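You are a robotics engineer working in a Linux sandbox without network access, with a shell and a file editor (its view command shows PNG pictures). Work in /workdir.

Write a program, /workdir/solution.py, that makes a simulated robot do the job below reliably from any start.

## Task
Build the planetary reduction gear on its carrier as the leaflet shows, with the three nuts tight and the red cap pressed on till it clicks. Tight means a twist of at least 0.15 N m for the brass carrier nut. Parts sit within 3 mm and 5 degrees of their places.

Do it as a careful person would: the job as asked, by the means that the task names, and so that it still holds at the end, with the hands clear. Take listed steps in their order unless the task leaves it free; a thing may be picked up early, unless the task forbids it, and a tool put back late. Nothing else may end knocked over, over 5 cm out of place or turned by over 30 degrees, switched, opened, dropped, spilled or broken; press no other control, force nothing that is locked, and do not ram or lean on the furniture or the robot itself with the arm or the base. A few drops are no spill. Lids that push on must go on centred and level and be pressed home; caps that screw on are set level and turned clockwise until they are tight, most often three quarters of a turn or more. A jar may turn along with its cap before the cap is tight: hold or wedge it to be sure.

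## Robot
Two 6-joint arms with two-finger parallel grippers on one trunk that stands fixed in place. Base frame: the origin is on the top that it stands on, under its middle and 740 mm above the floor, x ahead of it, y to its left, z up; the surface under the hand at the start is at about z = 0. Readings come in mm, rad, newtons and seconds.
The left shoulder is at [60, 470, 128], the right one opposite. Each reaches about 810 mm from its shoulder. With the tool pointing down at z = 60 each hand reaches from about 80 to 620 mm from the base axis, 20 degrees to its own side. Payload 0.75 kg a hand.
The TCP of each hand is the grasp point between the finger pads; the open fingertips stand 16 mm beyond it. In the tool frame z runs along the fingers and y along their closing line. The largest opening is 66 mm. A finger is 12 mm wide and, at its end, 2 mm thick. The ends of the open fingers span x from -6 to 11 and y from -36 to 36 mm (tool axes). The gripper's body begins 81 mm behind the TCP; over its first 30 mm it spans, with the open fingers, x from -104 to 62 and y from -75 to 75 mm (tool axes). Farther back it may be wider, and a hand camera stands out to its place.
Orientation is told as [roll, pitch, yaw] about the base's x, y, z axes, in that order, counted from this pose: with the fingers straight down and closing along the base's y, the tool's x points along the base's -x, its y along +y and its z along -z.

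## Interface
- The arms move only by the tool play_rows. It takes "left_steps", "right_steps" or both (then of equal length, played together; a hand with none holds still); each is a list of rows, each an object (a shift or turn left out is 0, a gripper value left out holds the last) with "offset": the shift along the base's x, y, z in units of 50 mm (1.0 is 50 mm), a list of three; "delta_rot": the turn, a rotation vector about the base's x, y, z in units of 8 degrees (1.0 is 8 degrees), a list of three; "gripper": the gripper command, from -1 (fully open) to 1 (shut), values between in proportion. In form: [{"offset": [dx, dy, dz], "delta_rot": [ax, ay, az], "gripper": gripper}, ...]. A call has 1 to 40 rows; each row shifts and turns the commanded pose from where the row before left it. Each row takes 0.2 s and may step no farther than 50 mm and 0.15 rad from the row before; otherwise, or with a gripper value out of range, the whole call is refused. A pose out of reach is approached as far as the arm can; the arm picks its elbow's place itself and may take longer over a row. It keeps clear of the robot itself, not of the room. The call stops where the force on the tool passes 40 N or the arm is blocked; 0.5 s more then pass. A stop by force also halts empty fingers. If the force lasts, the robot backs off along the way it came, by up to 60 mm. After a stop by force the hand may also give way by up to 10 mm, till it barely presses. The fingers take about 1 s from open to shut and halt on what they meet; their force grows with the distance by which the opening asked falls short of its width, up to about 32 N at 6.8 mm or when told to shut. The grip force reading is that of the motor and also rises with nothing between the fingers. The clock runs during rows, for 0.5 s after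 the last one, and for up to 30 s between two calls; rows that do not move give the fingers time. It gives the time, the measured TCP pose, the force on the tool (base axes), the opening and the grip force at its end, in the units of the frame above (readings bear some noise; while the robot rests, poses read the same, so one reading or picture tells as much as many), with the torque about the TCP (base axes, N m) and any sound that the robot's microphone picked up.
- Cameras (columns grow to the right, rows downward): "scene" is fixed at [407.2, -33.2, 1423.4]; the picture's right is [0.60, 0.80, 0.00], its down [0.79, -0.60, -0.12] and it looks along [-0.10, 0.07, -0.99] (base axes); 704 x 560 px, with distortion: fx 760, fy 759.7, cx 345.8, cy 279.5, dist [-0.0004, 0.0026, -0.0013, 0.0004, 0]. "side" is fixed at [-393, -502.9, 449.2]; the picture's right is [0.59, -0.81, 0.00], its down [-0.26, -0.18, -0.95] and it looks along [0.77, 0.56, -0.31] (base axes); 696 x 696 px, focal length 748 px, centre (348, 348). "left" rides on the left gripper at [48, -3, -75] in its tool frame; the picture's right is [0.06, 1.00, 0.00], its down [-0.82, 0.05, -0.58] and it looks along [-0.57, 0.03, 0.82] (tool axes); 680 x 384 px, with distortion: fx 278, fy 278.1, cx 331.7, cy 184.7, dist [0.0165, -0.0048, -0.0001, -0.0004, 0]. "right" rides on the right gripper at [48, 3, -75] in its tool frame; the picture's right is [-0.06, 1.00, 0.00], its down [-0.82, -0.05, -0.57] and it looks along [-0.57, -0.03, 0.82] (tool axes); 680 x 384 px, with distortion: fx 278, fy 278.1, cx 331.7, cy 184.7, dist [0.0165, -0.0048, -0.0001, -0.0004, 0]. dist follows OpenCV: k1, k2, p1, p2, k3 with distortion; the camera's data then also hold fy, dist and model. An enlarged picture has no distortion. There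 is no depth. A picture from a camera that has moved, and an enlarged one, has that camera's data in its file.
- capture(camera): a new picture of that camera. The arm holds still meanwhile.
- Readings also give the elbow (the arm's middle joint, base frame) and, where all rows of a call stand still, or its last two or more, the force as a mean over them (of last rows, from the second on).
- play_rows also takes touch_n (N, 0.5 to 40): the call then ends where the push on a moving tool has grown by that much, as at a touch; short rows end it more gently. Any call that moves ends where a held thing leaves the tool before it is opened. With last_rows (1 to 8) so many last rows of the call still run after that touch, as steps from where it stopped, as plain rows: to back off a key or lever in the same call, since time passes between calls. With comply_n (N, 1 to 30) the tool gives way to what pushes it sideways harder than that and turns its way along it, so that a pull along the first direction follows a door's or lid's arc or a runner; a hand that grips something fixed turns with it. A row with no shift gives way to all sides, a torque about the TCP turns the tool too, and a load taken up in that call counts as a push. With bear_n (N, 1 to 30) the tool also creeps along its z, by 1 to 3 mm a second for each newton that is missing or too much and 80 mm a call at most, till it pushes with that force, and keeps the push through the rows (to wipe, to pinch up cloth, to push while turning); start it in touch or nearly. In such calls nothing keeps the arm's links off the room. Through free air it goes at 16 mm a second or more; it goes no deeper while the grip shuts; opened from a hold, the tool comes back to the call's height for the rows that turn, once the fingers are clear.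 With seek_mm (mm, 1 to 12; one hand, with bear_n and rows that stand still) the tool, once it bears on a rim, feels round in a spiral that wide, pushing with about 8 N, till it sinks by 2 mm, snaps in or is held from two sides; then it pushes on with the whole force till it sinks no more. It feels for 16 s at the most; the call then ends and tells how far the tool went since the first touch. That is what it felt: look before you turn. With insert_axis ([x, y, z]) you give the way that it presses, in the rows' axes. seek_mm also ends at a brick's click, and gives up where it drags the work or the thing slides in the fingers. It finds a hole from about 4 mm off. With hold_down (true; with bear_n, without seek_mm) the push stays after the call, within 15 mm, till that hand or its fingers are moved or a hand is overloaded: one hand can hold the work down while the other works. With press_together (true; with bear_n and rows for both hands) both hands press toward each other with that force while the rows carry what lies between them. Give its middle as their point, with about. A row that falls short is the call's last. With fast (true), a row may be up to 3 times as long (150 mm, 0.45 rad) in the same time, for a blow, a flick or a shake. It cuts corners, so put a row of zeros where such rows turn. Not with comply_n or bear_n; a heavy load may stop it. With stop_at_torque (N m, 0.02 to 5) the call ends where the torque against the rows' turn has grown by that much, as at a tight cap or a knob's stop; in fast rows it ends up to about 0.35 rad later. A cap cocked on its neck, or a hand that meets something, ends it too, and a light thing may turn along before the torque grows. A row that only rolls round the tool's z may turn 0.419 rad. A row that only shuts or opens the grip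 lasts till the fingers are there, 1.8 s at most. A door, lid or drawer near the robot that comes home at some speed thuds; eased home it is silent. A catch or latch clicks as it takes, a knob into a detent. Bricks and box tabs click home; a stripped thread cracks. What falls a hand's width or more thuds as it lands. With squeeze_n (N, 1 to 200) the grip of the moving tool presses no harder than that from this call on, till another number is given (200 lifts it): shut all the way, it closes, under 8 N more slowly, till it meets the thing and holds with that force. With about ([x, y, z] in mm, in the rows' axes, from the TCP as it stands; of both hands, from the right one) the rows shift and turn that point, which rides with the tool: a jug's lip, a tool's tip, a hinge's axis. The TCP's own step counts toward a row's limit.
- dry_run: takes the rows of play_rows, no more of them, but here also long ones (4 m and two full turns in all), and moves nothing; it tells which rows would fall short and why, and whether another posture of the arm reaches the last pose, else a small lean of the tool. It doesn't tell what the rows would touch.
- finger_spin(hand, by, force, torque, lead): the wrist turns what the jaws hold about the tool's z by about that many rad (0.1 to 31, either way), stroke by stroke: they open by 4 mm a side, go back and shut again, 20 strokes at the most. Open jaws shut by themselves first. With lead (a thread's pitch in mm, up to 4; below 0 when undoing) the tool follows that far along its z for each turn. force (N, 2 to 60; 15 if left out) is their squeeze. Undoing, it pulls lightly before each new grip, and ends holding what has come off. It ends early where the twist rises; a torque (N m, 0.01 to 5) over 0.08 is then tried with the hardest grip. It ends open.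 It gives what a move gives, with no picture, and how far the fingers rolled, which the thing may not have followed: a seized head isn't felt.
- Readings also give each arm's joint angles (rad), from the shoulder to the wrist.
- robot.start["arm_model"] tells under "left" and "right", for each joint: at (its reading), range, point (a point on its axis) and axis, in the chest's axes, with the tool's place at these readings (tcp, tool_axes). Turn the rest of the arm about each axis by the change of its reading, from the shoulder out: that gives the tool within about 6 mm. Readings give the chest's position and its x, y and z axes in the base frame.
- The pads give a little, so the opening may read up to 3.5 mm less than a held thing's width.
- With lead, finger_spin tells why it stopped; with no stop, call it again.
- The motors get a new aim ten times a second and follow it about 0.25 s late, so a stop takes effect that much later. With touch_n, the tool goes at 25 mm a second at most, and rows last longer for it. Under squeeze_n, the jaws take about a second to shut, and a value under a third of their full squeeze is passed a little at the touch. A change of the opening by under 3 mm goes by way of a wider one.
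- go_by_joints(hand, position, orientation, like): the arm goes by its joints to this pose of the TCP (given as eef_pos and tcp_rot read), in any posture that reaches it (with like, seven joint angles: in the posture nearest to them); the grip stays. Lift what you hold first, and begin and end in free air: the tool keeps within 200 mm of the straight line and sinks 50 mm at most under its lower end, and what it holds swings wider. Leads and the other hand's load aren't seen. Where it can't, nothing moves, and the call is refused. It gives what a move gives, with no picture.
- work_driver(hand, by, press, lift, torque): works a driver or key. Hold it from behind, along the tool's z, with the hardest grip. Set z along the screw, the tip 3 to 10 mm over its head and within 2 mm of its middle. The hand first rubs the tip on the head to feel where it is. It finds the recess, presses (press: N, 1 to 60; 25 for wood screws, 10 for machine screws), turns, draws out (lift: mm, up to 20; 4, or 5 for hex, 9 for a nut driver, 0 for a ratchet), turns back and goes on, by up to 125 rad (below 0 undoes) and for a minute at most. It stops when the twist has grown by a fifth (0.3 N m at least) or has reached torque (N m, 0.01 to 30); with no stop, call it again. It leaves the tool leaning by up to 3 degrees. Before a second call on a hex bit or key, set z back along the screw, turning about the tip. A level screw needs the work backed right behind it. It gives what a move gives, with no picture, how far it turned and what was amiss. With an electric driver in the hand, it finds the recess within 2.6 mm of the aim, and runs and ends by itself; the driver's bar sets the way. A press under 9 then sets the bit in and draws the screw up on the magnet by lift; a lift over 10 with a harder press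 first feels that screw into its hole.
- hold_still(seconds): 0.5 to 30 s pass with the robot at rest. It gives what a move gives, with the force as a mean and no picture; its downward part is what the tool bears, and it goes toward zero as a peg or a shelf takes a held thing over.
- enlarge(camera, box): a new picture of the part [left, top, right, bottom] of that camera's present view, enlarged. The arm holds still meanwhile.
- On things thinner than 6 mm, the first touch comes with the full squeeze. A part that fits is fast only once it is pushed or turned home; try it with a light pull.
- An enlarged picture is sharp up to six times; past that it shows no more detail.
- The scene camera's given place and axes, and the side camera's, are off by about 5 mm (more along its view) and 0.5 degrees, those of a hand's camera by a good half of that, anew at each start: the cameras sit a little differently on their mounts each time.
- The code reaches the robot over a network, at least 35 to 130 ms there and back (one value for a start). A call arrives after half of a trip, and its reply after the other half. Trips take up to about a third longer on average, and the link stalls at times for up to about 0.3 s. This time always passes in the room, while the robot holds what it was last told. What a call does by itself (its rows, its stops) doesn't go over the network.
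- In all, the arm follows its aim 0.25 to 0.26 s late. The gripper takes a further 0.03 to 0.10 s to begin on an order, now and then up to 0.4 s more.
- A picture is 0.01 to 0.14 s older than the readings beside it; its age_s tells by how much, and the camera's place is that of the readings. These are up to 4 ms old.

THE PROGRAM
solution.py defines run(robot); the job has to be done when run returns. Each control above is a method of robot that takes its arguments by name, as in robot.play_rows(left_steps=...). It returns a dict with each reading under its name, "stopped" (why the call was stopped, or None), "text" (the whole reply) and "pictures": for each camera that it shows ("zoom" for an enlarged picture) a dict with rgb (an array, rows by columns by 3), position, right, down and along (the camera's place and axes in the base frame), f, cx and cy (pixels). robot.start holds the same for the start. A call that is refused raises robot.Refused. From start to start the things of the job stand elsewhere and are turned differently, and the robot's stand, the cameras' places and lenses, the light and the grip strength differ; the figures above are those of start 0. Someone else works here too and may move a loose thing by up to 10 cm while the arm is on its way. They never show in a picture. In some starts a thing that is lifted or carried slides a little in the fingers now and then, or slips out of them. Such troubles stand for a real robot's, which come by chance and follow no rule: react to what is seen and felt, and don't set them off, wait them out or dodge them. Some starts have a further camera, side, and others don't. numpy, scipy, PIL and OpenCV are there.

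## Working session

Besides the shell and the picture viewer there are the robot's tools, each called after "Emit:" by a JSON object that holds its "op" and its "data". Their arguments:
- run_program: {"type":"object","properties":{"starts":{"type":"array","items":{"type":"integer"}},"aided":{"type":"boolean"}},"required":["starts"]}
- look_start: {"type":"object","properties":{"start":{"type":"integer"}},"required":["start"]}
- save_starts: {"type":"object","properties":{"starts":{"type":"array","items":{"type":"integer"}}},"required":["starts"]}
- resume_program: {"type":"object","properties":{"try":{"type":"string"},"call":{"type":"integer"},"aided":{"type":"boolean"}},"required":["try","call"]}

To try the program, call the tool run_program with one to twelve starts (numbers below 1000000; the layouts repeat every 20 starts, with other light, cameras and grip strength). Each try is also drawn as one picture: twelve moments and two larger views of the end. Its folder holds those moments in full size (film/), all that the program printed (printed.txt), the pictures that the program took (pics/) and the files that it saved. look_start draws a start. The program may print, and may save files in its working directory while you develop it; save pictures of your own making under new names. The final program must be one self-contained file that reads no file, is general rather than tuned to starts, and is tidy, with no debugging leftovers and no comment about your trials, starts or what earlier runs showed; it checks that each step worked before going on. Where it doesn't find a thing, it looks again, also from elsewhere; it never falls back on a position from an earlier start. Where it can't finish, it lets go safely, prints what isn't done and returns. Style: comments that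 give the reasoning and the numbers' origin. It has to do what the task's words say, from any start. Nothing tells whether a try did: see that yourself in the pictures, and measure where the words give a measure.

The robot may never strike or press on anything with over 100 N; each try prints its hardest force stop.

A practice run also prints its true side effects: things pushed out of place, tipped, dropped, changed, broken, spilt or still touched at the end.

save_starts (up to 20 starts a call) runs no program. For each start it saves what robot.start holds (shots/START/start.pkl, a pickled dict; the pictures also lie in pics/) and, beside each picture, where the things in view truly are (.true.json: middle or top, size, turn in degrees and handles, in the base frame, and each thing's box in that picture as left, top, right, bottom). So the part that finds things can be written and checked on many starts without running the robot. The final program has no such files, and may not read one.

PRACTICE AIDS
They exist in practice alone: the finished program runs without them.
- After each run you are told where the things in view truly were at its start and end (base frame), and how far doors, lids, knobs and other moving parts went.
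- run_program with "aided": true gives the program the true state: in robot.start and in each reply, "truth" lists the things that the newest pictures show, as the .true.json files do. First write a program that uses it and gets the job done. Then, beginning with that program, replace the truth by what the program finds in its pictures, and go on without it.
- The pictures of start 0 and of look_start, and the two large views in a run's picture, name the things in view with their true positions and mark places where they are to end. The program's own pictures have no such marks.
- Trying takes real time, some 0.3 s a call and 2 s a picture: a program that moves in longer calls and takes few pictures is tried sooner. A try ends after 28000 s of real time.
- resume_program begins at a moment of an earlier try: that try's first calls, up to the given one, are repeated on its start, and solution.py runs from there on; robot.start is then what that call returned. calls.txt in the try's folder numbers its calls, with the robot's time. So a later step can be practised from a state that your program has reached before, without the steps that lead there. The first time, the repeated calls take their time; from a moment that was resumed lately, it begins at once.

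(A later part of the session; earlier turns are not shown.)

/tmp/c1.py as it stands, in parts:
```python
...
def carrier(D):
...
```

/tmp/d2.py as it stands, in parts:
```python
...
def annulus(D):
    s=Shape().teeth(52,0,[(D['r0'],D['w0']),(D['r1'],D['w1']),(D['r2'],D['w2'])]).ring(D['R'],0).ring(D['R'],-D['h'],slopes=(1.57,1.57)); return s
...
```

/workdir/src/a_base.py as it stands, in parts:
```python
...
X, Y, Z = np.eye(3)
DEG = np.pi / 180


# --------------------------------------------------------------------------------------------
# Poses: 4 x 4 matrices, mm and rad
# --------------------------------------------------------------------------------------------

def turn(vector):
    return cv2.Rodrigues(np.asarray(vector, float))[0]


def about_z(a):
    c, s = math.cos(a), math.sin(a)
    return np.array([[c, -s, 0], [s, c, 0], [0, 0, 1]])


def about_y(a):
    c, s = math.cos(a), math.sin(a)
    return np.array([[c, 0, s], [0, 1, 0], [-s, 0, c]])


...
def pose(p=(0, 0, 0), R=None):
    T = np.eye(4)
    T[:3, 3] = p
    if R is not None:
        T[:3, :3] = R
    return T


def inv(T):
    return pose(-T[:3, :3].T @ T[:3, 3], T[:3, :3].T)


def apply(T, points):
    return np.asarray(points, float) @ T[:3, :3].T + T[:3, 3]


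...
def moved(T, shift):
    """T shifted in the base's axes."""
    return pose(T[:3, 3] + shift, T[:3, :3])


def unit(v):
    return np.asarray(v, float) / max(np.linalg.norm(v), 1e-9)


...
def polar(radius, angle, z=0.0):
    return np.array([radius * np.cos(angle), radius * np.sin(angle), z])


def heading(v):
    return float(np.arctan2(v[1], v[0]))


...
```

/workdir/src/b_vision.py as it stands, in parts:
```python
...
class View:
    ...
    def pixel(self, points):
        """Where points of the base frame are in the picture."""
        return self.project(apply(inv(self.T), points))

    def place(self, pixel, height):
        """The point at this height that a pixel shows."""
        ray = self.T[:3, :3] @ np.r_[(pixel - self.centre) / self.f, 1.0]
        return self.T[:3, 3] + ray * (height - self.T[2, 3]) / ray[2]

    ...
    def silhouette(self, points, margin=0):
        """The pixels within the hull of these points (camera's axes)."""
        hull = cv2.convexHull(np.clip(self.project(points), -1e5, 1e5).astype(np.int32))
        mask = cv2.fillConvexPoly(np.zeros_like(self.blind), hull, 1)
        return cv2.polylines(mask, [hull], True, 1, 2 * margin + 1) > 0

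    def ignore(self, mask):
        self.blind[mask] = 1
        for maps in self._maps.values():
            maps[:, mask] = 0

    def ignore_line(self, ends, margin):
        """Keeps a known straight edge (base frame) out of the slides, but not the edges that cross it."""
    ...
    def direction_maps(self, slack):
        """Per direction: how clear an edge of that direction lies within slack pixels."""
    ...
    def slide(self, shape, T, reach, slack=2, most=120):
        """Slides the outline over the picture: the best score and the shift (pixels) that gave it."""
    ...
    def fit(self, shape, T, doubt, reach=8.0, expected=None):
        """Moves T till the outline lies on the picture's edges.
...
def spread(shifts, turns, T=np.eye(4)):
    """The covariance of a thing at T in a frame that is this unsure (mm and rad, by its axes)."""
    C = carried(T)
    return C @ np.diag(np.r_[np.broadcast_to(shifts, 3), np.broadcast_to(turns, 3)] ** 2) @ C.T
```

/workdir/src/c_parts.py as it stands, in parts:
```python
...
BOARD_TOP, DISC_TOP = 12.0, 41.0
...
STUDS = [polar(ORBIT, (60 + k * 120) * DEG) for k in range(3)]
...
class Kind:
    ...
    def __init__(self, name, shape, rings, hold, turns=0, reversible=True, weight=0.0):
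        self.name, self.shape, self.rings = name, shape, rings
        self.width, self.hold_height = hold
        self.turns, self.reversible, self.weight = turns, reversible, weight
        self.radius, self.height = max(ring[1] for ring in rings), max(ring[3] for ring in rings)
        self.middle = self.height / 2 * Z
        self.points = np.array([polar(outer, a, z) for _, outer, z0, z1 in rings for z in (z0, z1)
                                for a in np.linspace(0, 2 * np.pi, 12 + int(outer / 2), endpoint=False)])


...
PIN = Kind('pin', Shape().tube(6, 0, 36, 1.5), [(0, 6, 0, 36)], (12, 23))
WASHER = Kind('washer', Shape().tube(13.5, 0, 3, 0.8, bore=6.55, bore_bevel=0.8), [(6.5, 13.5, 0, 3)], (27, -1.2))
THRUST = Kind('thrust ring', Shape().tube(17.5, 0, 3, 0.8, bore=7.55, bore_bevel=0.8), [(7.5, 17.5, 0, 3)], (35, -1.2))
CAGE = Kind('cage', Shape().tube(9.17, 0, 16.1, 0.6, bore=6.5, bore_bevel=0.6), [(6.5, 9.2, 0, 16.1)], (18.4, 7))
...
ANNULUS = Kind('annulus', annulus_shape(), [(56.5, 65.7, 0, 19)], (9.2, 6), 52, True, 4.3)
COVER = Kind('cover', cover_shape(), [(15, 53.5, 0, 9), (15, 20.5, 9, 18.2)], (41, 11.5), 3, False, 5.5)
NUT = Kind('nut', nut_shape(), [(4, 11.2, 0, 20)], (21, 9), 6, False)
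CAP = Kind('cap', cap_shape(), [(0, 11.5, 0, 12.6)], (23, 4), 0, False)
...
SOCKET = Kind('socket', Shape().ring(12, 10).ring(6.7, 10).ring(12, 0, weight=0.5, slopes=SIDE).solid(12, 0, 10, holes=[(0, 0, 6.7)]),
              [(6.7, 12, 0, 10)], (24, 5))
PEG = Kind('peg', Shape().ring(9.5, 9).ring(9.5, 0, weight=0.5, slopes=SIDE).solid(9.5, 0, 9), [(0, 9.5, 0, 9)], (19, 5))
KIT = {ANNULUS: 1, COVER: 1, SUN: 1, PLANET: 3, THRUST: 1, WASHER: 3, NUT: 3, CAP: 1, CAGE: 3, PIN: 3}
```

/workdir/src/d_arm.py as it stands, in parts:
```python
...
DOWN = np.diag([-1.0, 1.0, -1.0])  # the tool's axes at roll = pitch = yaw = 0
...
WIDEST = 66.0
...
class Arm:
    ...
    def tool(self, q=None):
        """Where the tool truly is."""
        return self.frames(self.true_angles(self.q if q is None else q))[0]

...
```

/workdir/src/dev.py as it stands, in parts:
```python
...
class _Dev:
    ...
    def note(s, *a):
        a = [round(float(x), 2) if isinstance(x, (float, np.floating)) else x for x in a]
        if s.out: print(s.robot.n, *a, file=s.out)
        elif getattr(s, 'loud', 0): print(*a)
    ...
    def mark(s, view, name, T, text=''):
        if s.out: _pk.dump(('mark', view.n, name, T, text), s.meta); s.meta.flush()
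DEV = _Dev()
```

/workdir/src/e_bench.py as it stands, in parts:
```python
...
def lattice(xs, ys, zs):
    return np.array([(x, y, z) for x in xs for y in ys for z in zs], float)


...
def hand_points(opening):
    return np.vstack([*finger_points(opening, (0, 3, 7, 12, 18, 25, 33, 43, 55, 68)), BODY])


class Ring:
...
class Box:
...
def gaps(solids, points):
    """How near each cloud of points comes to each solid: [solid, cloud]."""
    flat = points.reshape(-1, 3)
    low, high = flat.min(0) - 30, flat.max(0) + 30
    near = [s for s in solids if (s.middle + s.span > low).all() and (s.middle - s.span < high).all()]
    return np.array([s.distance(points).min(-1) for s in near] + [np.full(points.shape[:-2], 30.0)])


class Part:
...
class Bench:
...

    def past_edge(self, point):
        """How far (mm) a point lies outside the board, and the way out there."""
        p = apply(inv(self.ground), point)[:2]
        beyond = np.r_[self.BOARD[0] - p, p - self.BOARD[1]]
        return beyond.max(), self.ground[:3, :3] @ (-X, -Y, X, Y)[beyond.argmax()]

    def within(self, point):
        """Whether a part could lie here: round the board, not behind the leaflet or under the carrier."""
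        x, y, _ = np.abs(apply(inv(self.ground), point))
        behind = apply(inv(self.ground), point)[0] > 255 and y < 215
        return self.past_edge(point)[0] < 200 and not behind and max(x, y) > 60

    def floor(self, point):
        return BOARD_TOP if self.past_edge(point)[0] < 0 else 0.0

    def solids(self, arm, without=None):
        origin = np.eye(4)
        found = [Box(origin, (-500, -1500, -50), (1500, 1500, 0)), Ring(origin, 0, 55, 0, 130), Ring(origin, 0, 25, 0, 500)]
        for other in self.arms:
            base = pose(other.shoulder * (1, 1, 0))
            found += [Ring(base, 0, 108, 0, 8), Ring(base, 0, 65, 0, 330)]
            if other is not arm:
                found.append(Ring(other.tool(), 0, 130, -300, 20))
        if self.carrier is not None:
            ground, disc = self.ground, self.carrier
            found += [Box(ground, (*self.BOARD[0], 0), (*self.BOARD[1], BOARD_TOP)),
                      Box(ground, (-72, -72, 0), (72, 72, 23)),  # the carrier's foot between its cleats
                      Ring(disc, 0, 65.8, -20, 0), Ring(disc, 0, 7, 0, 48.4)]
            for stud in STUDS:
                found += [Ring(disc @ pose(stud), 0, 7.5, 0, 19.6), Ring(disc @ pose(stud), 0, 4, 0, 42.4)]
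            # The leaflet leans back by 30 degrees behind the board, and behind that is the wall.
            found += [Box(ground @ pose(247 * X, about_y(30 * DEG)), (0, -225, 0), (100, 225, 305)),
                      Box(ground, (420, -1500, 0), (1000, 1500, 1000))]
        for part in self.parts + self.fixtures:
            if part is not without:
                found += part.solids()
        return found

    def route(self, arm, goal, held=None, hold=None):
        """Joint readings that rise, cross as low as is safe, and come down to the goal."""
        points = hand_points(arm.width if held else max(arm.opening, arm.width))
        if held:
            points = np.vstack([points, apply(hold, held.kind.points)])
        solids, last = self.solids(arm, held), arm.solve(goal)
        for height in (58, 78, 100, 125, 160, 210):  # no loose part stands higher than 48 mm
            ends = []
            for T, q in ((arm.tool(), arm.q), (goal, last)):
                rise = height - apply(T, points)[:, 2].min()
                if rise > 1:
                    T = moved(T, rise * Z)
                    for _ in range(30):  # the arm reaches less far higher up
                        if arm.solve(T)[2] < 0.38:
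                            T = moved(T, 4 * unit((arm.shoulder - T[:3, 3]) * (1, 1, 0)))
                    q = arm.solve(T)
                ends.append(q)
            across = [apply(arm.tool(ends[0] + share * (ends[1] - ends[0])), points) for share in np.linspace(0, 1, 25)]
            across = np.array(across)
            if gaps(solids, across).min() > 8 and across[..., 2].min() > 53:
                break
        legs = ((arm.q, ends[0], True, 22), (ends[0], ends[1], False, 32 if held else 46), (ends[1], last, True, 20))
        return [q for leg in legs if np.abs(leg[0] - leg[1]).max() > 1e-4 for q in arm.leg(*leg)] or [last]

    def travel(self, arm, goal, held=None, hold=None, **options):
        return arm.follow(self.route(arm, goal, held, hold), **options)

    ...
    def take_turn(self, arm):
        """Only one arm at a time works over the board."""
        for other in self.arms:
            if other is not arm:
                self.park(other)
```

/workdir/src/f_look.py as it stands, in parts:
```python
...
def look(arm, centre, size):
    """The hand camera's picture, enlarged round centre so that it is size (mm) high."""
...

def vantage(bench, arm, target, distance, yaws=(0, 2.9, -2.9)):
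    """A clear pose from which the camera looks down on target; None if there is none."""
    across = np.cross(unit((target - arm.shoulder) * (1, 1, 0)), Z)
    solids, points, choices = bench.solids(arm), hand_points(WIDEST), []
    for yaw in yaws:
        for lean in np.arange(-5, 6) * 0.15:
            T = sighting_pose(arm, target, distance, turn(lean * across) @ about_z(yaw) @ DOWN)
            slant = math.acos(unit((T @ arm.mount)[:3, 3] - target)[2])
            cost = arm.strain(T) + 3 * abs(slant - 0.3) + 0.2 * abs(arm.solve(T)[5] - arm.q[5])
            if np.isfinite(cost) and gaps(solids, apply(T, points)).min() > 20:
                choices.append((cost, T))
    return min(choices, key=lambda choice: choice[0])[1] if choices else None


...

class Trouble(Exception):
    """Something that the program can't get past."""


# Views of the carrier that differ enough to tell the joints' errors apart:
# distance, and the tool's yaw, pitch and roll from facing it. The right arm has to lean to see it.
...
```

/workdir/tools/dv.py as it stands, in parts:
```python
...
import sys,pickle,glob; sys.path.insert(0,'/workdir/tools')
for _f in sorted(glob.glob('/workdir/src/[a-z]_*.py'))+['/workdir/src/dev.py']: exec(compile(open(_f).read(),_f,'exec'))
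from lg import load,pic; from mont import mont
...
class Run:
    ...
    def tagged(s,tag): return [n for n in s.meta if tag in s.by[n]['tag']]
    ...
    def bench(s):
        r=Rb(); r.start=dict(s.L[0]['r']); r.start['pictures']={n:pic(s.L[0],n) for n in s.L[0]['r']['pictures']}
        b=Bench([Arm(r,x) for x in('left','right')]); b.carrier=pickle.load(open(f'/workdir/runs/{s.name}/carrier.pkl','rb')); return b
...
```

View /workdir/view/a.png

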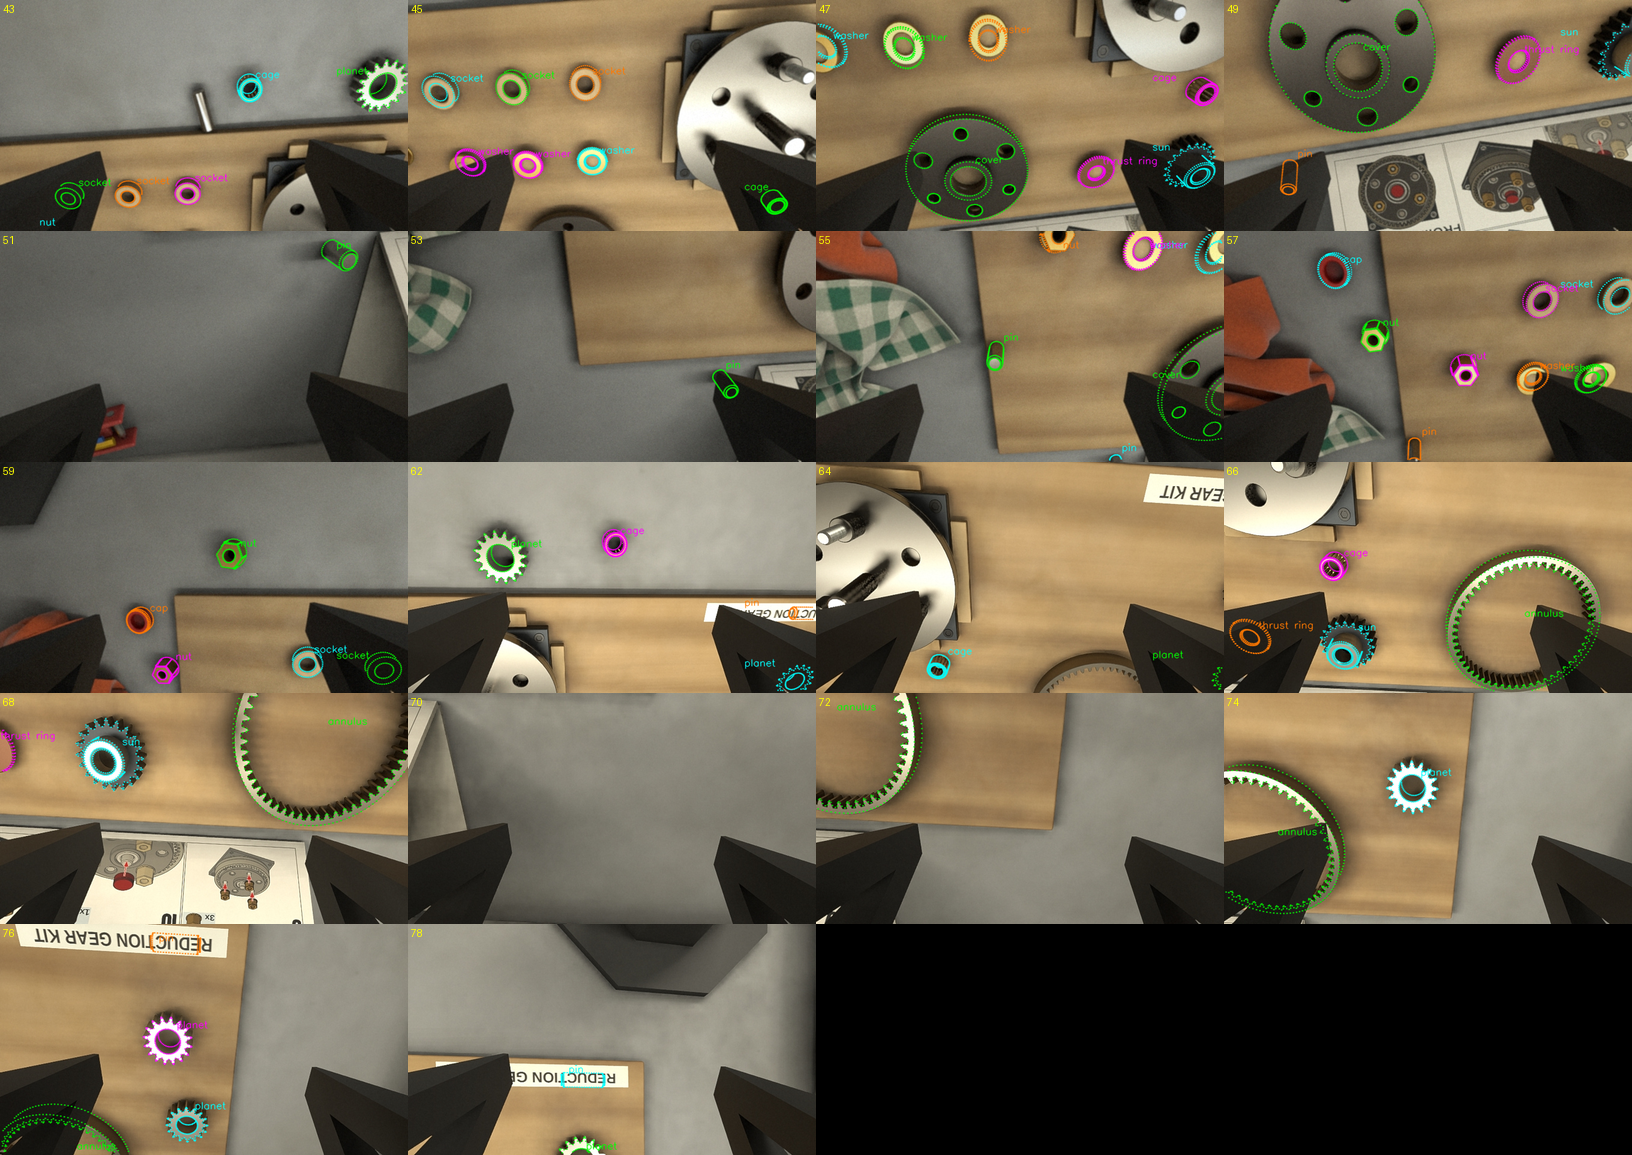

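```bash
cd /workdir; cat > src/g_find.py <<'E'


# --------------------------------------------------------------------------------------------
# Finding loose parts: each way in which each kind can rest is tried against the picture
# --------------------------------------------------------------------------------------------

class Sighting:
    """A Fit of a kind, in the base frame."""

    def __init__(self, kind, view, fit):
        self.kind, self.view, self.T, self.score, self.share = kind, view, view.T @ fit.T, fit.score, fit.share
        self.middle = apply(self.T, kind.middle)
        self.quality = (fit.score + fit.weakest) / 2
        # Clutter matches a quarter of any outline by chance; the rest counts by its length (mm).
        self.worth = (self.quality - 0.25) * math.sqrt(fit.length / view.scale(self.middle))


def resting_doubt(kind, T, shift, height, tilt, yaw):
    """The covariance of a part at T that can slide and turn on what it lies on."""
    return spread((shift, shift, height), (tilt, tilt, yaw), inv(pose(apply(T, kind.middle))) @ T)


def lying(kind, bearing):
    """The turn of a part that lies on its side with its top this way, and its middle's height."""
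    R = about_z(bearing) @ about_y(np.pi / 2)
    return (R @ about_y(0.09) @ about_z(30 * DEG), 10.4) if kind is NUT else (R, kind.radius)  # on flange and flat


def rests(bench, kind, point, odd):
    """The kind's poses over a point: upright, or if odd lying, leaning and upside down."""
    outside, levels = bench.past_edge(point), bench.levels(point, 16)
    ways = []  # the turn, and the height of the middle
    if not odd:
        levels += [BOARD_TOP + PEG.height] * int(kind in PEGGED and outside < 0)
        ways += [(np.eye(3), level + kind.height / 2) for level in levels]
    elif kind in (PIN, CAGE, NUT, CAP):
        count = 24 if kind is NUT else 16 if kind in (PIN, CAP) else 10
        for k in range(count):
            R, height = lying(kind, k / count * np.pi * (1 if kind.reversible else 2))
            ways += [(R, level + height) for level in levels]
        if not kind.reversible:
            ways += [(DOWN, level + kind.height / 2) for level in levels]
    elif -kind.radius < outside < kind.radius + 15:
        for k in range(8):  # with its lower rim on the table and its underside on the board's edge
            out = bench.ground[:3, :3] @ polar(1, k * 45 * DEG)
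            if bench.past_edge(point + 10 * out) - bench.past_edge(point - 10 * out) > 12:
                for foot in (1.85, 1.35, 1.05, 0.88):  # from that rim to the edge, in radii
                    tilt = math.asin(min(BOARD_TOP / (foot * kind.radius), 0.75))
                    height = kind.radius * math.sin(tilt) + kind.height / 2 * math.cos(tilt)
                    ways.append((turn(tilt * np.cross(Z, out)), height))
    return [pose(np.r_[point[:2], height] - R @ kind.middle, R) for R, height in ways]


def slid(view, kind, T, reach):
    """The best place for a part within reach (mm) of T at the same height, and its score."""
    middle = apply(T, kind.middle)
    scale = view.scale(middle)
    score, shift = view.slide(kind.shape, inv(view.T) @ T, reach * scale, 2 + int(scale > 3.5))
    return score, moved(T, view.place(view.pixel(middle) + shift, middle[2]) - middle)


def spins(kind, T):
    """T turned about its axis, in steps over one tooth or side."""
    count = {COVER: 24, NUT: 5}.get(kind, 4) if kind.turns and abs(T[2, 2]) > 0.3 else 1
    return [T @ pose(R=about_z(2 * np.pi * (k - count // 2) / count / max(kind.turns, 1))) for k in range(count)]


def fitted(view, kind, T):
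    """Fits a loose part that has been placed to a few pixels."""
    T = max((slid(view, kind, spun, 2.5) for spun in spins(kind, T)), key=lambda found: found[0])[1]
    upright = abs(T[2, 2]) > 0.995
    tilt = 0.01 if upright else 0.04 if abs(T[2, 2]) < 0.2 else 0.15
    doubt = resting_doubt(kind, T, 3, 1.0 if upright else 1.5, tilt, 0.15)
    return Sighting(kind, view, view.fit(kind.shape, inv(view.T) @ T, doubt, 4))


def redness(view, point):
    """How far red outweighs green round a point: about 0.3 for wood and brass, over 1 for the cap."""
    u, v = np.clip(view.pixel(point), 0, view.size - 1).astype(int)
    half = int(6 * view.scale(point))
    patch = view.rgb[max(v - half, 0):v + half + 1, max(u - half, 0):u + half + 1].reshape(-1, 3) + 3.0
    return float(np.median(np.log(patch[:, 0] / patch[:, 1])))


def plausible(bench, sighting):
    """Whether it has the right colour, and rests on something without being sunk in it."""
    kind, points = sighting.kind, apply(sighting.T, sighting.kind.points)
    if (kind is CAP) != (redness(sighting.view, sighting.middle) > 0.75) or gaps(bench.furniture(), points).min() < -3.5:
        return False
    lowest = points[:, 2].argmin()
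    levels = bench.levels(sighting.middle, 4) + bench.levels(points[lowest], 4) * int(0.3 < sighting.T[2, 2] < 0.995)
    levels += [BOARD_TOP + PEG.height] * int(kind in PEGGED)
    return np.abs(np.array(levels) - points[lowest, 2]).min() < 4


def candidates(bench, view, kind, points, reach, odd):
    """Sightings of a kind within reach of the points."""
    tries, found = [], []
    for point in points:
        scored = sorted((slid(view, kind, T, reach) for T in rests(bench, kind, point, odd)), key=lambda t: -t[0])
        tries += [(score, T) for score, T in scored[:4] if score > 0.28]
    for _, T in sorted(tries, key=lambda t: -t[0]):
        if sum(np.linalg.norm(s.middle - apply(T, kind.middle)) < 14 for s in found) < 4:
            found.append(fitted(view, kind, T))
    return [s for s in found if s.share > (0.3 if kind.radius > 40 else 0.7) and plausible(bench, s)]


def identify(bench, view, kinds, point, reach=12, expected=None):
    """The best account of what a close picture shows near a point; None if there is no good one."""
    found = [s for kind in kinds for odd in (False, True) for s in candidates(bench, view, kind, [point], reach, odd)]
    if expected is not None:
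        found.append(fitted(view, kinds[0], slid(view, kinds[0], expected, reach)[1]))
    found = sorted((s for s in found if not overlaps(bench, s)), key=lambda s: -s.worth)
    DEV.found(view, 'identify', found)  #dev
    return found[0] if found and found[0].quality > (0.36 if found[0].kind is PIN else 0.45) else None


def cover_up(view, kind, T):
    """Keeps the edges of a part that is accounted for out of further searches."""
    C = inv(view.T) @ T
    if apply(C, kind.points)[:, 2].min() > 20:
        mask = view.silhouette(apply(C, kind.points), 3)
        if kind is ANNULUS:
            gap = [view.silhouette(apply(C, circle(53, z))) for z in (0, 19)]
            mask &= ~(gap[0] & gap[1])
        view.ignore(mask)


def cover_known(bench, view, over_carrier=False):
    """over_carrier: a part may have fallen on the carrier's disc, so that isn't covered."""
    for part in bench.parts + bench.fixtures:
        if part.kind is not PEG:
            cover_up(view, part.kind, part.T)
    posts = [at + lattice((-7, 7), (-7, 7), (DISC_TOP, 90)) for at in [np.zeros(3)] + STUDS]
    foot = [np.vstack([circle(66, 27), circle(66, DISC_TOP)]), lattice((-69, 69), (-69, 69), (12, 21))]
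    leaflet = apply(pose(250 * X, about_y(30 * DEG)), lattice((0,), (-222, 222), (0, 60)))
    for points in posts + [leaflet] + foot * int(not over_carrier):
        P = apply(inv(view.T) @ bench.ground, points)
        if P[:, 2].min() > 20:
            view.ignore(view.silhouette(P, 2))
    (x0, y0), (x1, y1) = bench.BOARD
    corners = apply(bench.ground, [(x0, y0, 0), (x1, y0, 0), (x1, y1, 0), (x0, y1, 0)])
    margin = int(2.5 * view.scale(view.place(view.size / 2, 0)))
    for k in range(4):
        for height in (0, BOARD_TOP):
            view.ignore_line(corners[[k - 1, k]] + height * Z, margin)


def unrest(view, point):
    """For each pixel, how far (mm) it is from a patch with edges of most directions."""
    scale = view.scale(point)
    window = (2 * int(13 * scale) + 1,) * 2
    amounts = np.sort([cv2.blur(np.float32(layer > 0.35), window) for layer in view.direction_maps(2)], axis=0)
    return cv2.distanceTransform((amounts[2] < 0.012 / scale).astype(np.uint8), cv2.DIST_L2, 3) / scale


def proposals(bench, view, kinds, odd):
    """What a wide picture seems to show besides the known things."""
    middle, found = view.place(view.size / 2, 15), []
    calm = unrest(view, middle)
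    for kind in kinds:
        step = 40 if kind.radius > 40 else 24
        axis = np.arange(-260, 261, step)
        grid = middle + lattice(axis, axis, (0,))
        uv = view.pixel(grid)
        u, v = np.clip(uv, 0, view.size - 1).astype(int).T
        near = (np.abs(uv - np.c_[u, v]) < step).all(1) & (calm[v, u] < step / 2 + kind.radius * (kind is ANNULUS))
        found += candidates(bench, view, kind, [p for p in grid[near] if bench.within(p)], 0.6 * step, odd)
    edges = view.direction_maps(2).max(0) > 0.35
    for s in found:  # print and folded cloth have edges all round what seems a part; real ones stand free
        P, scale = apply(inv(view.T) @ s.T, s.kind.points), view.scale(s.middle)
        s.worth -= 4 * edges[view.silhouette(P, int(10 * scale)) & ~view.silhouette(P, int(3 * scale))].mean()
    return [s for s in found if s.quality > 0.2]


def overlaps(bench, sighting):
    """Whether a known thing stands there."""
    kind = sighting.kind
    points = kind.points if kind is ANNULUS else kind.middle + np.vstack([0.6 * (kind.points - kind.middle), 0 * Z])
    known = [solid for part in bench.parts + bench.fixtures if part.kind is not PEG for solid in part.solids()]
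    return gaps(known, apply(sighting.T, points)).min() < -1


def go_and_look(bench, point, distance, size, yaws=(0, 2.9, -2.9)):
    """A picture of a point from above, by the nearer arm that can; None if neither can."""
    for arm in sorted(bench.arms, key=lambda arm: np.linalg.norm(point - arm.shoulder)):
        if vantage(bench, arm, point, distance, yaws, alone=True) is not None:
            bench.take_turn(arm)
            bench.travel(arm, vantage(bench, arm, point, distance, yaws, alone=True), opening=WIDEST)
            return look(arm, point, size)
    return None


def take_stock(bench, points, yaws=(0, 2.9, -2.9), over_carrier=False, close_looks=14):
    """Looks down on the points and enters the parts that were missing."""
    views = [view for view in (go_and_look(bench, point, 280, 185, yaws) for point in points) if view]
    for view in views:
        cover_known(bench, view, over_carrier)

    def enter(sighting):
        bench.enter(sighting.kind, sighting.T)
        DEV.found(sighting.view, 'enter', [sighting])  #dev
        for view in views:
            cover_up(view, sighting.kind, sighting.T)

    # Large parts go first, as their teeth and holes pass for small ones; then what is plain to see.
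    for large in (True, False):
        kinds = [kind for kind in bench.missing() if (kind.radius > 40) == large]
        for s in sorted((s for view in views for s in proposals(bench, view, kinds, False)), key=lambda s: -s.worth):
            if s.quality > 0.62 and s.kind in bench.missing() and not overlaps(bench, s):
                enter(s)
    # What is left is faint, or lies oddly. The likeliest places get a close look.
    kinds, tried = [kind for kind in bench.missing() if kind is not SOCKET], []
    found = [s for view in views for odd in (False, True) for s in proposals(bench, view, kinds, odd)] if kinds else []
    for s in sorted(found, key=lambda s: -s.worth):
        if len(tried) < close_looks and s.kind in bench.missing() and not overlaps(bench, s) \
                and all(np.linalg.norm((s.middle - point)[:2]) > 18 for point in tried):
            tried.append(s.middle)
            DEV.found(s.view, 'doubtful', [s])  #dev
            view = go_and_look(bench, s.middle, 150 + s.kind.radius, 50 + 1.5 * s.kind.radius)
            if view:
                cover_known(bench, view, over_carrier)
                rivals = [kind for kind in KIT if (kind.radius > 40) == (s.kind.radius > 40)]
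                seen = identify(bench, view, rivals, s.middle)
                if seen and seen.kind in bench.missing():
                    enter(seen)


def tiles(bench, shift=(0, 0), margin=0):
    """Points whose pictures overlap and cover the board with 70 mm round it, row by row."""
    points = []
    for row, y in enumerate(np.array([-105, -315] + [-500] * margin + [105, 315] + [500] * margin) + shift[1]):
        xs = np.arange(-105 - 100 * margin, 300 if abs(y) > 200 else 200, 100) + shift[0]
        points += [apply(bench.ground, (x, y, 15)) for x in (xs[::-1] if row % 2 else xs)]
    return points


def search(bench, kind, near=None):
    """Looks for a missing part: round where it was, then everywhere, then from other sides."""
    rounds = [(tiles(bench), (0, 2.9, -2.9), False), (tiles(bench, (50, 0), 1), (1.0, -1.0, 2.1, -2.1), True)]
    if near is not None:
        near = np.r_[near[:2], 15]
        rounds.insert(0, ([near - 55 * X, near + 55 * X], (0, 2.9, -2.9), bench.over_carrier(near, 40)))
    for points, yaws, over_carrier in rounds:
        if kind not in bench.missing():
            return
        take_stock(bench, points, yaws, over_carrier)
E
python - <<'E'
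s=open('/workdir/src/e_bench.py').read()
i=s.index('    def past_edge('); j=s.index('    def route(')
s=s[:i]+'''    def past_edge(self, point):
        """How far (mm) a point lies outside the board."""
        p = apply(inv(self.ground), point)[:2]
        return np.r_[self.BOARD[0] - p, p - self.BOARD[1]].max()

    def over_carrier(self, point, margin=0):
        return np.linalg.norm((point - self.carrier[:3, 3])[:2]) < 66 + margin

    def within(self, point):
        """Whether a part could lie here: round the board, but not behind the leaflet."""
        x, y, _ = apply(inv(self.ground), point)
        return self.past_edge(point) < 250 and not (x > 255 and abs(y) < 215)

    def levels(self, point, margin):
        """The heights of the surfaces within this margin of a point."""
        outside = self.past_edge(point)
        board = outside < margin and not self.over_carrier(point, -margin)
        return [0.0] * int(outside > -margin) + [BOARD_TOP] * int(board) + [DISC_TOP] * int(self.over_carrier(point, margin))

    def enter(self, kind, T):
        (self.fixtures if kind is SOCKET else self.parts).append(Part(kind, T))

    def missing(self):
        return [kind for kind, count in KIT.items() if sum(p.kind is kind for p in self.parts + self.fixtures) < count]

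    def furniture(self):
        """The table, the board and the carrier; the leaflet, which leans back by 30 degrees; the wall."""
        ground, disc = self.ground, self.carrier
        found = [Box(np.eye(4), (-500, -1500, -50), (1500, 1500, 0)),
                 Box(ground, (*self.BOARD[0], 0), (*self.BOARD[1], BOARD_TOP)),
                 Box(ground, (-60, -60, 0), (60, 60, 21.5)), Box(ground, (-69, -42, 0), (69, 42, 19)),
                 Box(ground, (-42, -69, 0), (42, 69, 19)), Ring(disc, 0, 65.8, -20, 0), Ring(disc, 0, 7, 0, 48.4),
                 Box(ground @ pose(247 * X, about_y(30 * DEG)), (0, -225, 0), (100, 225, 305)),
                 Box(ground, (420, -1500, 0), (1000, 1500, 1000))]
        for stud in STUDS:
            found += [Ring(disc @ pose(stud), 0, 7.5, 0, 19.6), Ring(disc @ pose(stud), 0, 4, 0, 42.4)]
        return found

    def solids(self, arm=None, without=None):
        """All that is in the way, but for one part; given an arm, also the other arm's hand."""
        found = [Ring(np.eye(4), 0, 55, 0, 130), Ring(np.eye(4), 0, 25, 0, 500)]  # the pole between the arms
        for other in self.arms:
            base = pose(other.shoulder * (1, 1, 0))
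            found += [Ring(base, 0, 106, 0, 8), Ring(base, 0, 65, 0, 330)]
            if arm not in (None, other):
                found.append(Ring(other.tool(), 0, 130, -300, 20))
        for part in self.parts + self.fixtures:
            if part is not without:
                found += part.solids()
        return found + (self.furniture() if self.carrier is not None else [])

'''+s[j:]
open('/workdir/src/e_bench.py','w').write(s)
s=open('/workdir/src/f_look.py').read()
s=s.replace("def vantage(bench, arm, target, distance, yaws=(0, 2.9, -2.9)):","def vantage(bench, arm, target, distance, yaws):").replace("bench.solids(arm), hand_points(WIDEST), []","bench.solids(), hand_points(WIDEST), []").replace(".min() > 20:\n                choices",".min() > 15:\n                choices")
s=s.replace('''class Trouble(Exception):
    """Something that the program can't get past."""


''','')
open('/workdir/src/f_look.py','w').write(s)
s=open('/workdir/src/g_find.py').read()
s=s.replace('''        if vantage(bench, arm, point, distance, yaws, alone=True) is not None:
            bench.take_turn(arm)
            bench.travel(arm, vantage(bench, arm, point, distance, yaws, alone=True), opening=WIDEST)
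''','''        T = vantage(bench, arm, point, distance, yaws)
        if T is not None:
            bench.take_turn(arm)
            bench.travel(arm, T, opening=WIDEST)
''').replace("rivals = [kind for kind in KIT if","rivals = [kind for kind in KIT if")
open('/workdir/src/g_find.py','w').write(s)
s=open('/workdir/src/c_parts.py').read()
s=s.replace("CAGE: 3, PIN: 3}","CAGE: 3, PIN: 3, SOCKET: 3}\nPEGGED = (WASHER, THRUST, COVER)")
s=s.replace('''np.array([polar(outer, a, z) for _, outer, z0, z1 in rings for z in (z0, z1)
                                for a in np.linspace(0, 2 * np.pi, 12 + int(outer / 2), endpoint=False)])''','''np.vstack([circle(outer, z) for _, outer, z0, z1 in rings for z in (z0, z1)])''')
open('/workdir/src/c_parts.py','w').write(s)
s=open('/workdir/src/a_base.py').read()
s=s.replace('''def heading(v):''','''def circle(radius, z):
    return np.array([polar(radius, a, z) for a in np.linspace(0, 2 * np.pi, 12 + int(radius / 2), endpoint=False)])


def heading(v):''')
s=s.replace('''DEG = np.pi / 180
''','''DEG = np.pi / 180


class Setback(Exception):
    """A step went wrong in a way that another try may mend."""


class Trouble(Exception):
    """Something that the program can't get past."""
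''')
open('/workdir/src/a_base.py','w').write(s)
s=open('/workdir/src/dev.py').read()
s=s.replace("DEV = _Dev()","""    def found(s, view, tag, found):
        d = lambda f: '%s %s t%d q%.2f s%.2f w%.1f' % (f.kind.name, np.round(f.middle, 1), math.acos(np.clip(f.T[2, 2], -1, 1)) / DEG, f.quality, f.score, f.worth)
        rest = [f for f in found[1:] if f.kind is not found[0].kind or abs(f.T[:3, 2] @ found[0].T[:3, 2]) < .9 or f.T[2, 2] * found[0].T[2, 2] < -.5 or abs(f.middle[2] - found[0].middle[2]) > 4]
        s.note(tag, 'v%d' % view.n, ' | '.join(d(f) for f in found[:1] + rest[:1]))
        if found: s.mark(view, found[0].kind.name, found[0].T, '%s %.2f' % (tag, found[0].quality))
DEV = _Dev()""")
open('/workdir/src/dev.py','w').write(s)
E
cat > /tmp/t1.py <<'E'
exec(open('/workdir/tools/dv.py').read())
import time
DEV.loud=1
for name in sys.argv[1:]:
    R=Run(name); b=R.bench(); V=[R.view(n) for n in R.tagged('survey')]; print(name); it=iter(V); t=time.time()
    def go_and_look(bench,point,distance,size,yaws=None): return next(it) if distance==280 else None
    take_stock(b,[0]*len(V),close_looks=9); print(time.time()-t,[k.name for k in b.missing()])
E
python /tmp/t1.py 012_start19 012_start0 | cut -c1-100
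```

```text
012_start19
enter v66 annulus [445.5 281.4  22.9] t0 q0.82 s0.87 w17.1
enter v49 cover [454.5 -84.1  29.6] t0 q0.68 s0.74 w12.7
enter v68 sun [470.7 126.2  29.9] t0 q0.74 s0.79 w11.5
enter v62 planet [193.3 106.7   8. ] t0 q0.87 s0.91 w9.8
enter v74 planet [386.5 408.5  21.3] t0 q0.83 s0.86 w9.1
enter v76 planet [306.6 391.5  20.9] t0 q0.83 s0.87 w8.9
enter v66 cage [401.8 119.7  19.7] t0 q0.73 s0.78 w7.0
enter v66 cage [401.8 119.7  19.7] t0 q0.73 s0.78 w7.0
enter v66 cage [401.8 119.7  19.7] t0 q0.73 s0.78 w7.0
enter v45 washer [351.3 -54.9  13.7] t0 q0.65 s0.70 w6.3
enter v45 washer [351.3 -54.9  13.7] t0 q0.65 s0.70 w6.3
enter v45 socket [ 282.2 -112.4   16.2] t0 q0.78 s0.82 w6.0
enter v45 socket [ 282.2 -112.4   16.2] t0 q0.78 s0.82 w6.0
enter v45 socket [ 282.2 -112.4   16.2] t0 q0.78 s0.82 w6.0
enter v45 washer [ 351.7 -114.8   13.7] t0 q0.64 s0.67 w5.9
enter v57 nut [ 303.  -304.7    9.7] t0 q0.68 s0.72 w4.7
doubtful v59 cap [ 252.1 -327.7    6.1] t179 q0.65 s0.69 w5.8
doubtful v47 thrust ring [470.9  36.4  22.3] t0 q0.52 s0.59 w4.7
doubtful v59 nut [ 193.5 -238.8    9.5] t0 q0.62 s0.65 w4.3
doubtful v57 nut [ 333.5 -229.8   21.6] t0 q0.60 s0.68 w3.9
doubtful v45 nut [279.1 -53.7  23.1] t179 q0.55 s0.59 w3.4
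doubtful v57 nut [ 278.3 -174.8   23.1] t179 q0.50 s0.57 w3.0
doubtful v47 thrust ring [530.8  74.7  11.9] t47 q0.42 s0.83 w1.5
doubtful v49 thrust ring [ 533.1 -113.8   13.8] t54 q0.40 s0.77 w1.2
doubtful v55 pin [ 412.2 -279.    29.8] t0 q0.42 s0.55 w1.1
83.15556859970093 ['thrust ring', 'nut', 'cap', 'pin']
012_start0
enter v45 cover [403.2 -36.3  29.3] t0 q0.91 s0.94 w20.1
enter v64 annulus [397.7 329.8  22.2] t0 q0.81 s0.86 w17.0
enter v66 sun [420.8 175.5  29.4] t0 q0.73 s0.77 w11.2
enter v74 planet [217.  460.8  20.7] t0 q0.85 s0.88 w9.2
enter v72 planet [289.8 464.3  20.6] t0 q0.85 s0.88 w8.9
enter v43 washer [295.1 -65.4  13.9] t0 q0.74 s0.78 w8.3
enter v43 washer [295.1 -65.4  13.9] t0 q0.74 s0.78 w8.3
enter v43 washer [295.2  -5.3  13.6] t0 q0.74 s0.77 w8.1
enter v45 cage [371.5  93.   19.4] t0 q0.77 s0.80 w7.9
enter v45 cage [371.5  92.9  19.5] t0 q0.77 s0.80 w7.9
enter v45 cage [371.5  92.9  19.5] t0 q0.77 s0.80 w7.9
enter v41 socket [230.5 -64.2  15.4] t0 q0.87 s0.90 w6.8
enter v41 socket [230.5 -64.2  15.4] t0 q0.87 s0.90 w6.8
enter v43 socket [230.7 -64.2  16.2] t0 q0.85 s0.87 w6.7
enter v55 nut [ 303.3 -223.    21.4] t0 q0.76 s0.78 w6.0
enter v51 nut [ 465.1 -210.8   21.7] t0 q0.76 s0.81 w5.7
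enter v55 nut [ 345.4 -133.2   21.5] t0 q0.72 s0.76 w5.6
enter v57 cap [ 192.  -157.    17.8] t0 q0.66 s0.70 w4.6
doubtful v47 thrust ring [419.1  89.   13.6] t0 q0.55 s0.63 w5.3
doubtful v51 pin [ 499.2 -156.8   17.9] t0 q0.57 s0.70 w3.1
doubtful v51 pin [ 375.1 -178.9   29.7] t0 q0.58 s0.71 w3.1
doubtful v43 pin [184.7 -15.4  29.9] t0 q0.54 s0.59 w3.0
doubtful v76 pin [193.4 466.9  17.8] t90 q0.42 s0.51 w0.9
doubtful v76 pin [193.  430.5  17.4] t91 q0.37 s0.53 w0.6
doubtful v55 thrust ring [ 292.8 -118.    12.8] t0 q0.27 s0.31 w0.1
doubtful v43 pin [238.5  -9.7  30.1] t0 q0.41 s0.45 w0.1
doubtful v60 thrust ring [153.8 251.7  14. ] t52 q0.27 s0.30 w-0.1
45.01570177078247 ['planet', 'thrust ring', 'pin']
```

```bash
cd /workdir; ls src; python - <<'E'
s=open('/workdir/src/g_find.py').read()
i=s.index('def overlaps('); j=s.index('def go_and_look(')
s=s[:i]+'''def overlaps(bench, sighting):
    """Whether a known thing stands there. A small part may lie within the annulus."""
    for part in bench.parts + bench.fixtures:
        apart = np.linalg.norm((part.middle - sighting.middle)[:2])
        small, large = sorted((part.kind, sighting.kind), key=lambda kind: kind.radius)
        inside = large is ANNULUS and small is not ANNULUS and apart < 56 - 0.7 * small.radius
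        if part.kind is not PEG and not inside and apart < large.radius + 0.6 * small.radius:
            return True
    return False


'''+s[j:]
s=s.replace('''    lowest = points[:, 2].argmin()
''','''    if kind.radius > 12 and sighting.T[:3, 2] @ unit(sighting.view.T[:3, 3] - sighting.middle) < 0.4:
        return False  # a disc seen edge on would match any straight line
    lowest = points[:, 2].argmin()
''')
open('/workdir/src/g_find.py','w').write(s)
E
python /tmp/t1.py 012_start19 012_start3 | cut -c1-100
```

```text
a_base.py
b_vision.py
c_parts.py
d_arm.py
dev.py
e_bench.py
f_look.py
g_find.py
012_start19
enter v66 annulus [445.5 281.4  22.9] t0 q0.82 s0.87 w17.1
enter v49 cover [454.5 -84.1  29.6] t0 q0.68 s0.74 w12.7
enter v68 sun [470.7 126.2  29.9] t0 q0.74 s0.79 w11.5
enter v62 planet [193.3 106.7   8. ] t0 q0.87 s0.91 w9.8
enter v74 planet [386.5 408.5  21.3] t0 q0.83 s0.86 w9.1
enter v76 planet [306.6 391.5  20.9] t0 q0.83 s0.87 w8.9
enter v66 cage [401.8 119.7  19.7] t0 q0.73 s0.78 w7.0
enter v62 cage [180.6 196.4   7.3] t0 q0.72 s0.76 w6.8
enter v43 cage [190.6   2.5   7.2] t0 q0.70 s0.73 w6.8
enter v45 washer [351.3 -54.9  13.7] t0 q0.65 s0.70 w6.3
enter v45 socket [ 282.2 -112.4   16.2] t0 q0.78 s0.82 w6.0
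enter v43 socket [281.6 -54.8  16.4] t0 q0.81 s0.85 w6.0
enter v45 socket [ 282.6 -170.1   16.5] t0 q0.77 s0.81 w6.0
enter v45 washer [ 351.7 -114.8   13.7] t0 q0.64 s0.67 w5.9
enter v57 nut [ 303.  -304.7    9.7] t0 q0.68 s0.72 w4.7
doubtful v59 cap [ 252.1 -327.7    6.1] t179 q0.65 s0.69 w5.8
doubtful v55 washer [ 346.4 -167.4   13.7] t0 q0.59 s0.64 w5.3
doubtful v47 thrust ring [470.9  36.4  22.3] t0 q0.52 s0.59 w4.7
doubtful v59 nut [ 193.5 -238.8    9.5] t0 q0.62 s0.65 w4.3
doubtful v57 nut [ 333.5 -229.8   21.6] t0 q0.60 s0.68 w3.9
doubtful v55 pin [ 412.2 -279.    29.8] t0 q0.42 s0.55 w1.1
doubtful v64 nut [237.1 310.8  20.8] t95 q0.43 s0.54 w0.8
doubtful v62 nut [225.   65.9  22.4] t105 q0.34 s0.68 w0.7
doubtful v78 pin [241.1 395.3  17.2] t89 q0.42 s0.53 w0.6
81.28215599060059 ['thrust ring', 'washer', 'nut', 'cap', 'pin']
012_start3
enter v47 cover [455.3 -38.8  28.2] t0 q0.92 s0.94 w20.6
enter v66 annulus [452.6 326.7  21.2] t0 q0.83 s0.88 w17.1
enter v68 sun [459.6 168.1  28.5] t0 q0.72 s0.77 w11.2
enter v45 washer [348.   -5.1  12.9] t0 q0.72 s0.76 w7.9
enter v47 cage [405.8  55.3  19.4] t0 q0.76 s0.79 w7.7
enter v45 washer [347.4 -65.5  20.2] t0 q0.69 s0.73 w7.3
enter v66 cage [373.  224.5  19.2] t0 q0.70 s0.72 w7.0
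enter v76 cage [286.5 411.7  19.3] t0 q0.73 s0.76 w6.7
enter v57 washer [ 344.8 -119.8   12.7] t0 q0.65 s0.71 w6.3
enter v45 socket [282.8  -7.3  15.9] t0 q0.82 s0.85 w6.0
enter v45 socket [282.5 -65.2  16.1] t0 q0.83 s0.87 w5.9
enter v47 thrust ring [474.5  85.9  13.6] t0 q0.63 s0.66 w5.6
enter v51 nut [ 562.6 -188.6    9.6] t0 q0.76 s0.78 w5.5
enter v55 pin [ 326.4 -194.3   29.9] t0 q0.71 s0.74 w4.5
enter v57 socket [ 281.8 -123.6   16.4] t0 q0.78 s0.87 w4.4
enter v43 nut [274.2 -89.9  21.2] t0 q0.75 s0.79 w4.4
enter v53 pin [ 459.8 -221.    29.7] t0 q0.68 s0.77 w3.9
doubtful v62 planet [219.  287.6  15.2] t24 q0.83 s0.85 w8.9
doubtful v76 planet [256.3 506.8  19.1] t29 q0.54 s0.62 w4.3
doubtful v62 planet [226.6 376.6  16.1] t38 q0.54 s0.61 w3.6
doubtful v51 nut [ 574.7 -235.3    8.3] t179 q0.61 s0.66 w3.2
doubtful v55 nut [ 408.4 -144.1   21.1] t179 q0.42 s0.45 w1.3
doubtful v49 pin [ 565.6 -113.8   17.7] t0 q0.37 s0.54 w1.0
doubtful v76 pin [247.4 356.   17.4] t88 q0.38 s0.55 w0.6
doubtful v78 pin [249.7 447.   17.5] t90 q0.40 s0.51 w0.4
doubtful v49 nut [551.  -51.7  10.2] t94 q0.34 s0.68 w0.2
74.9976806640625 ['planet', 'nut', 'cap', 'pin']
```

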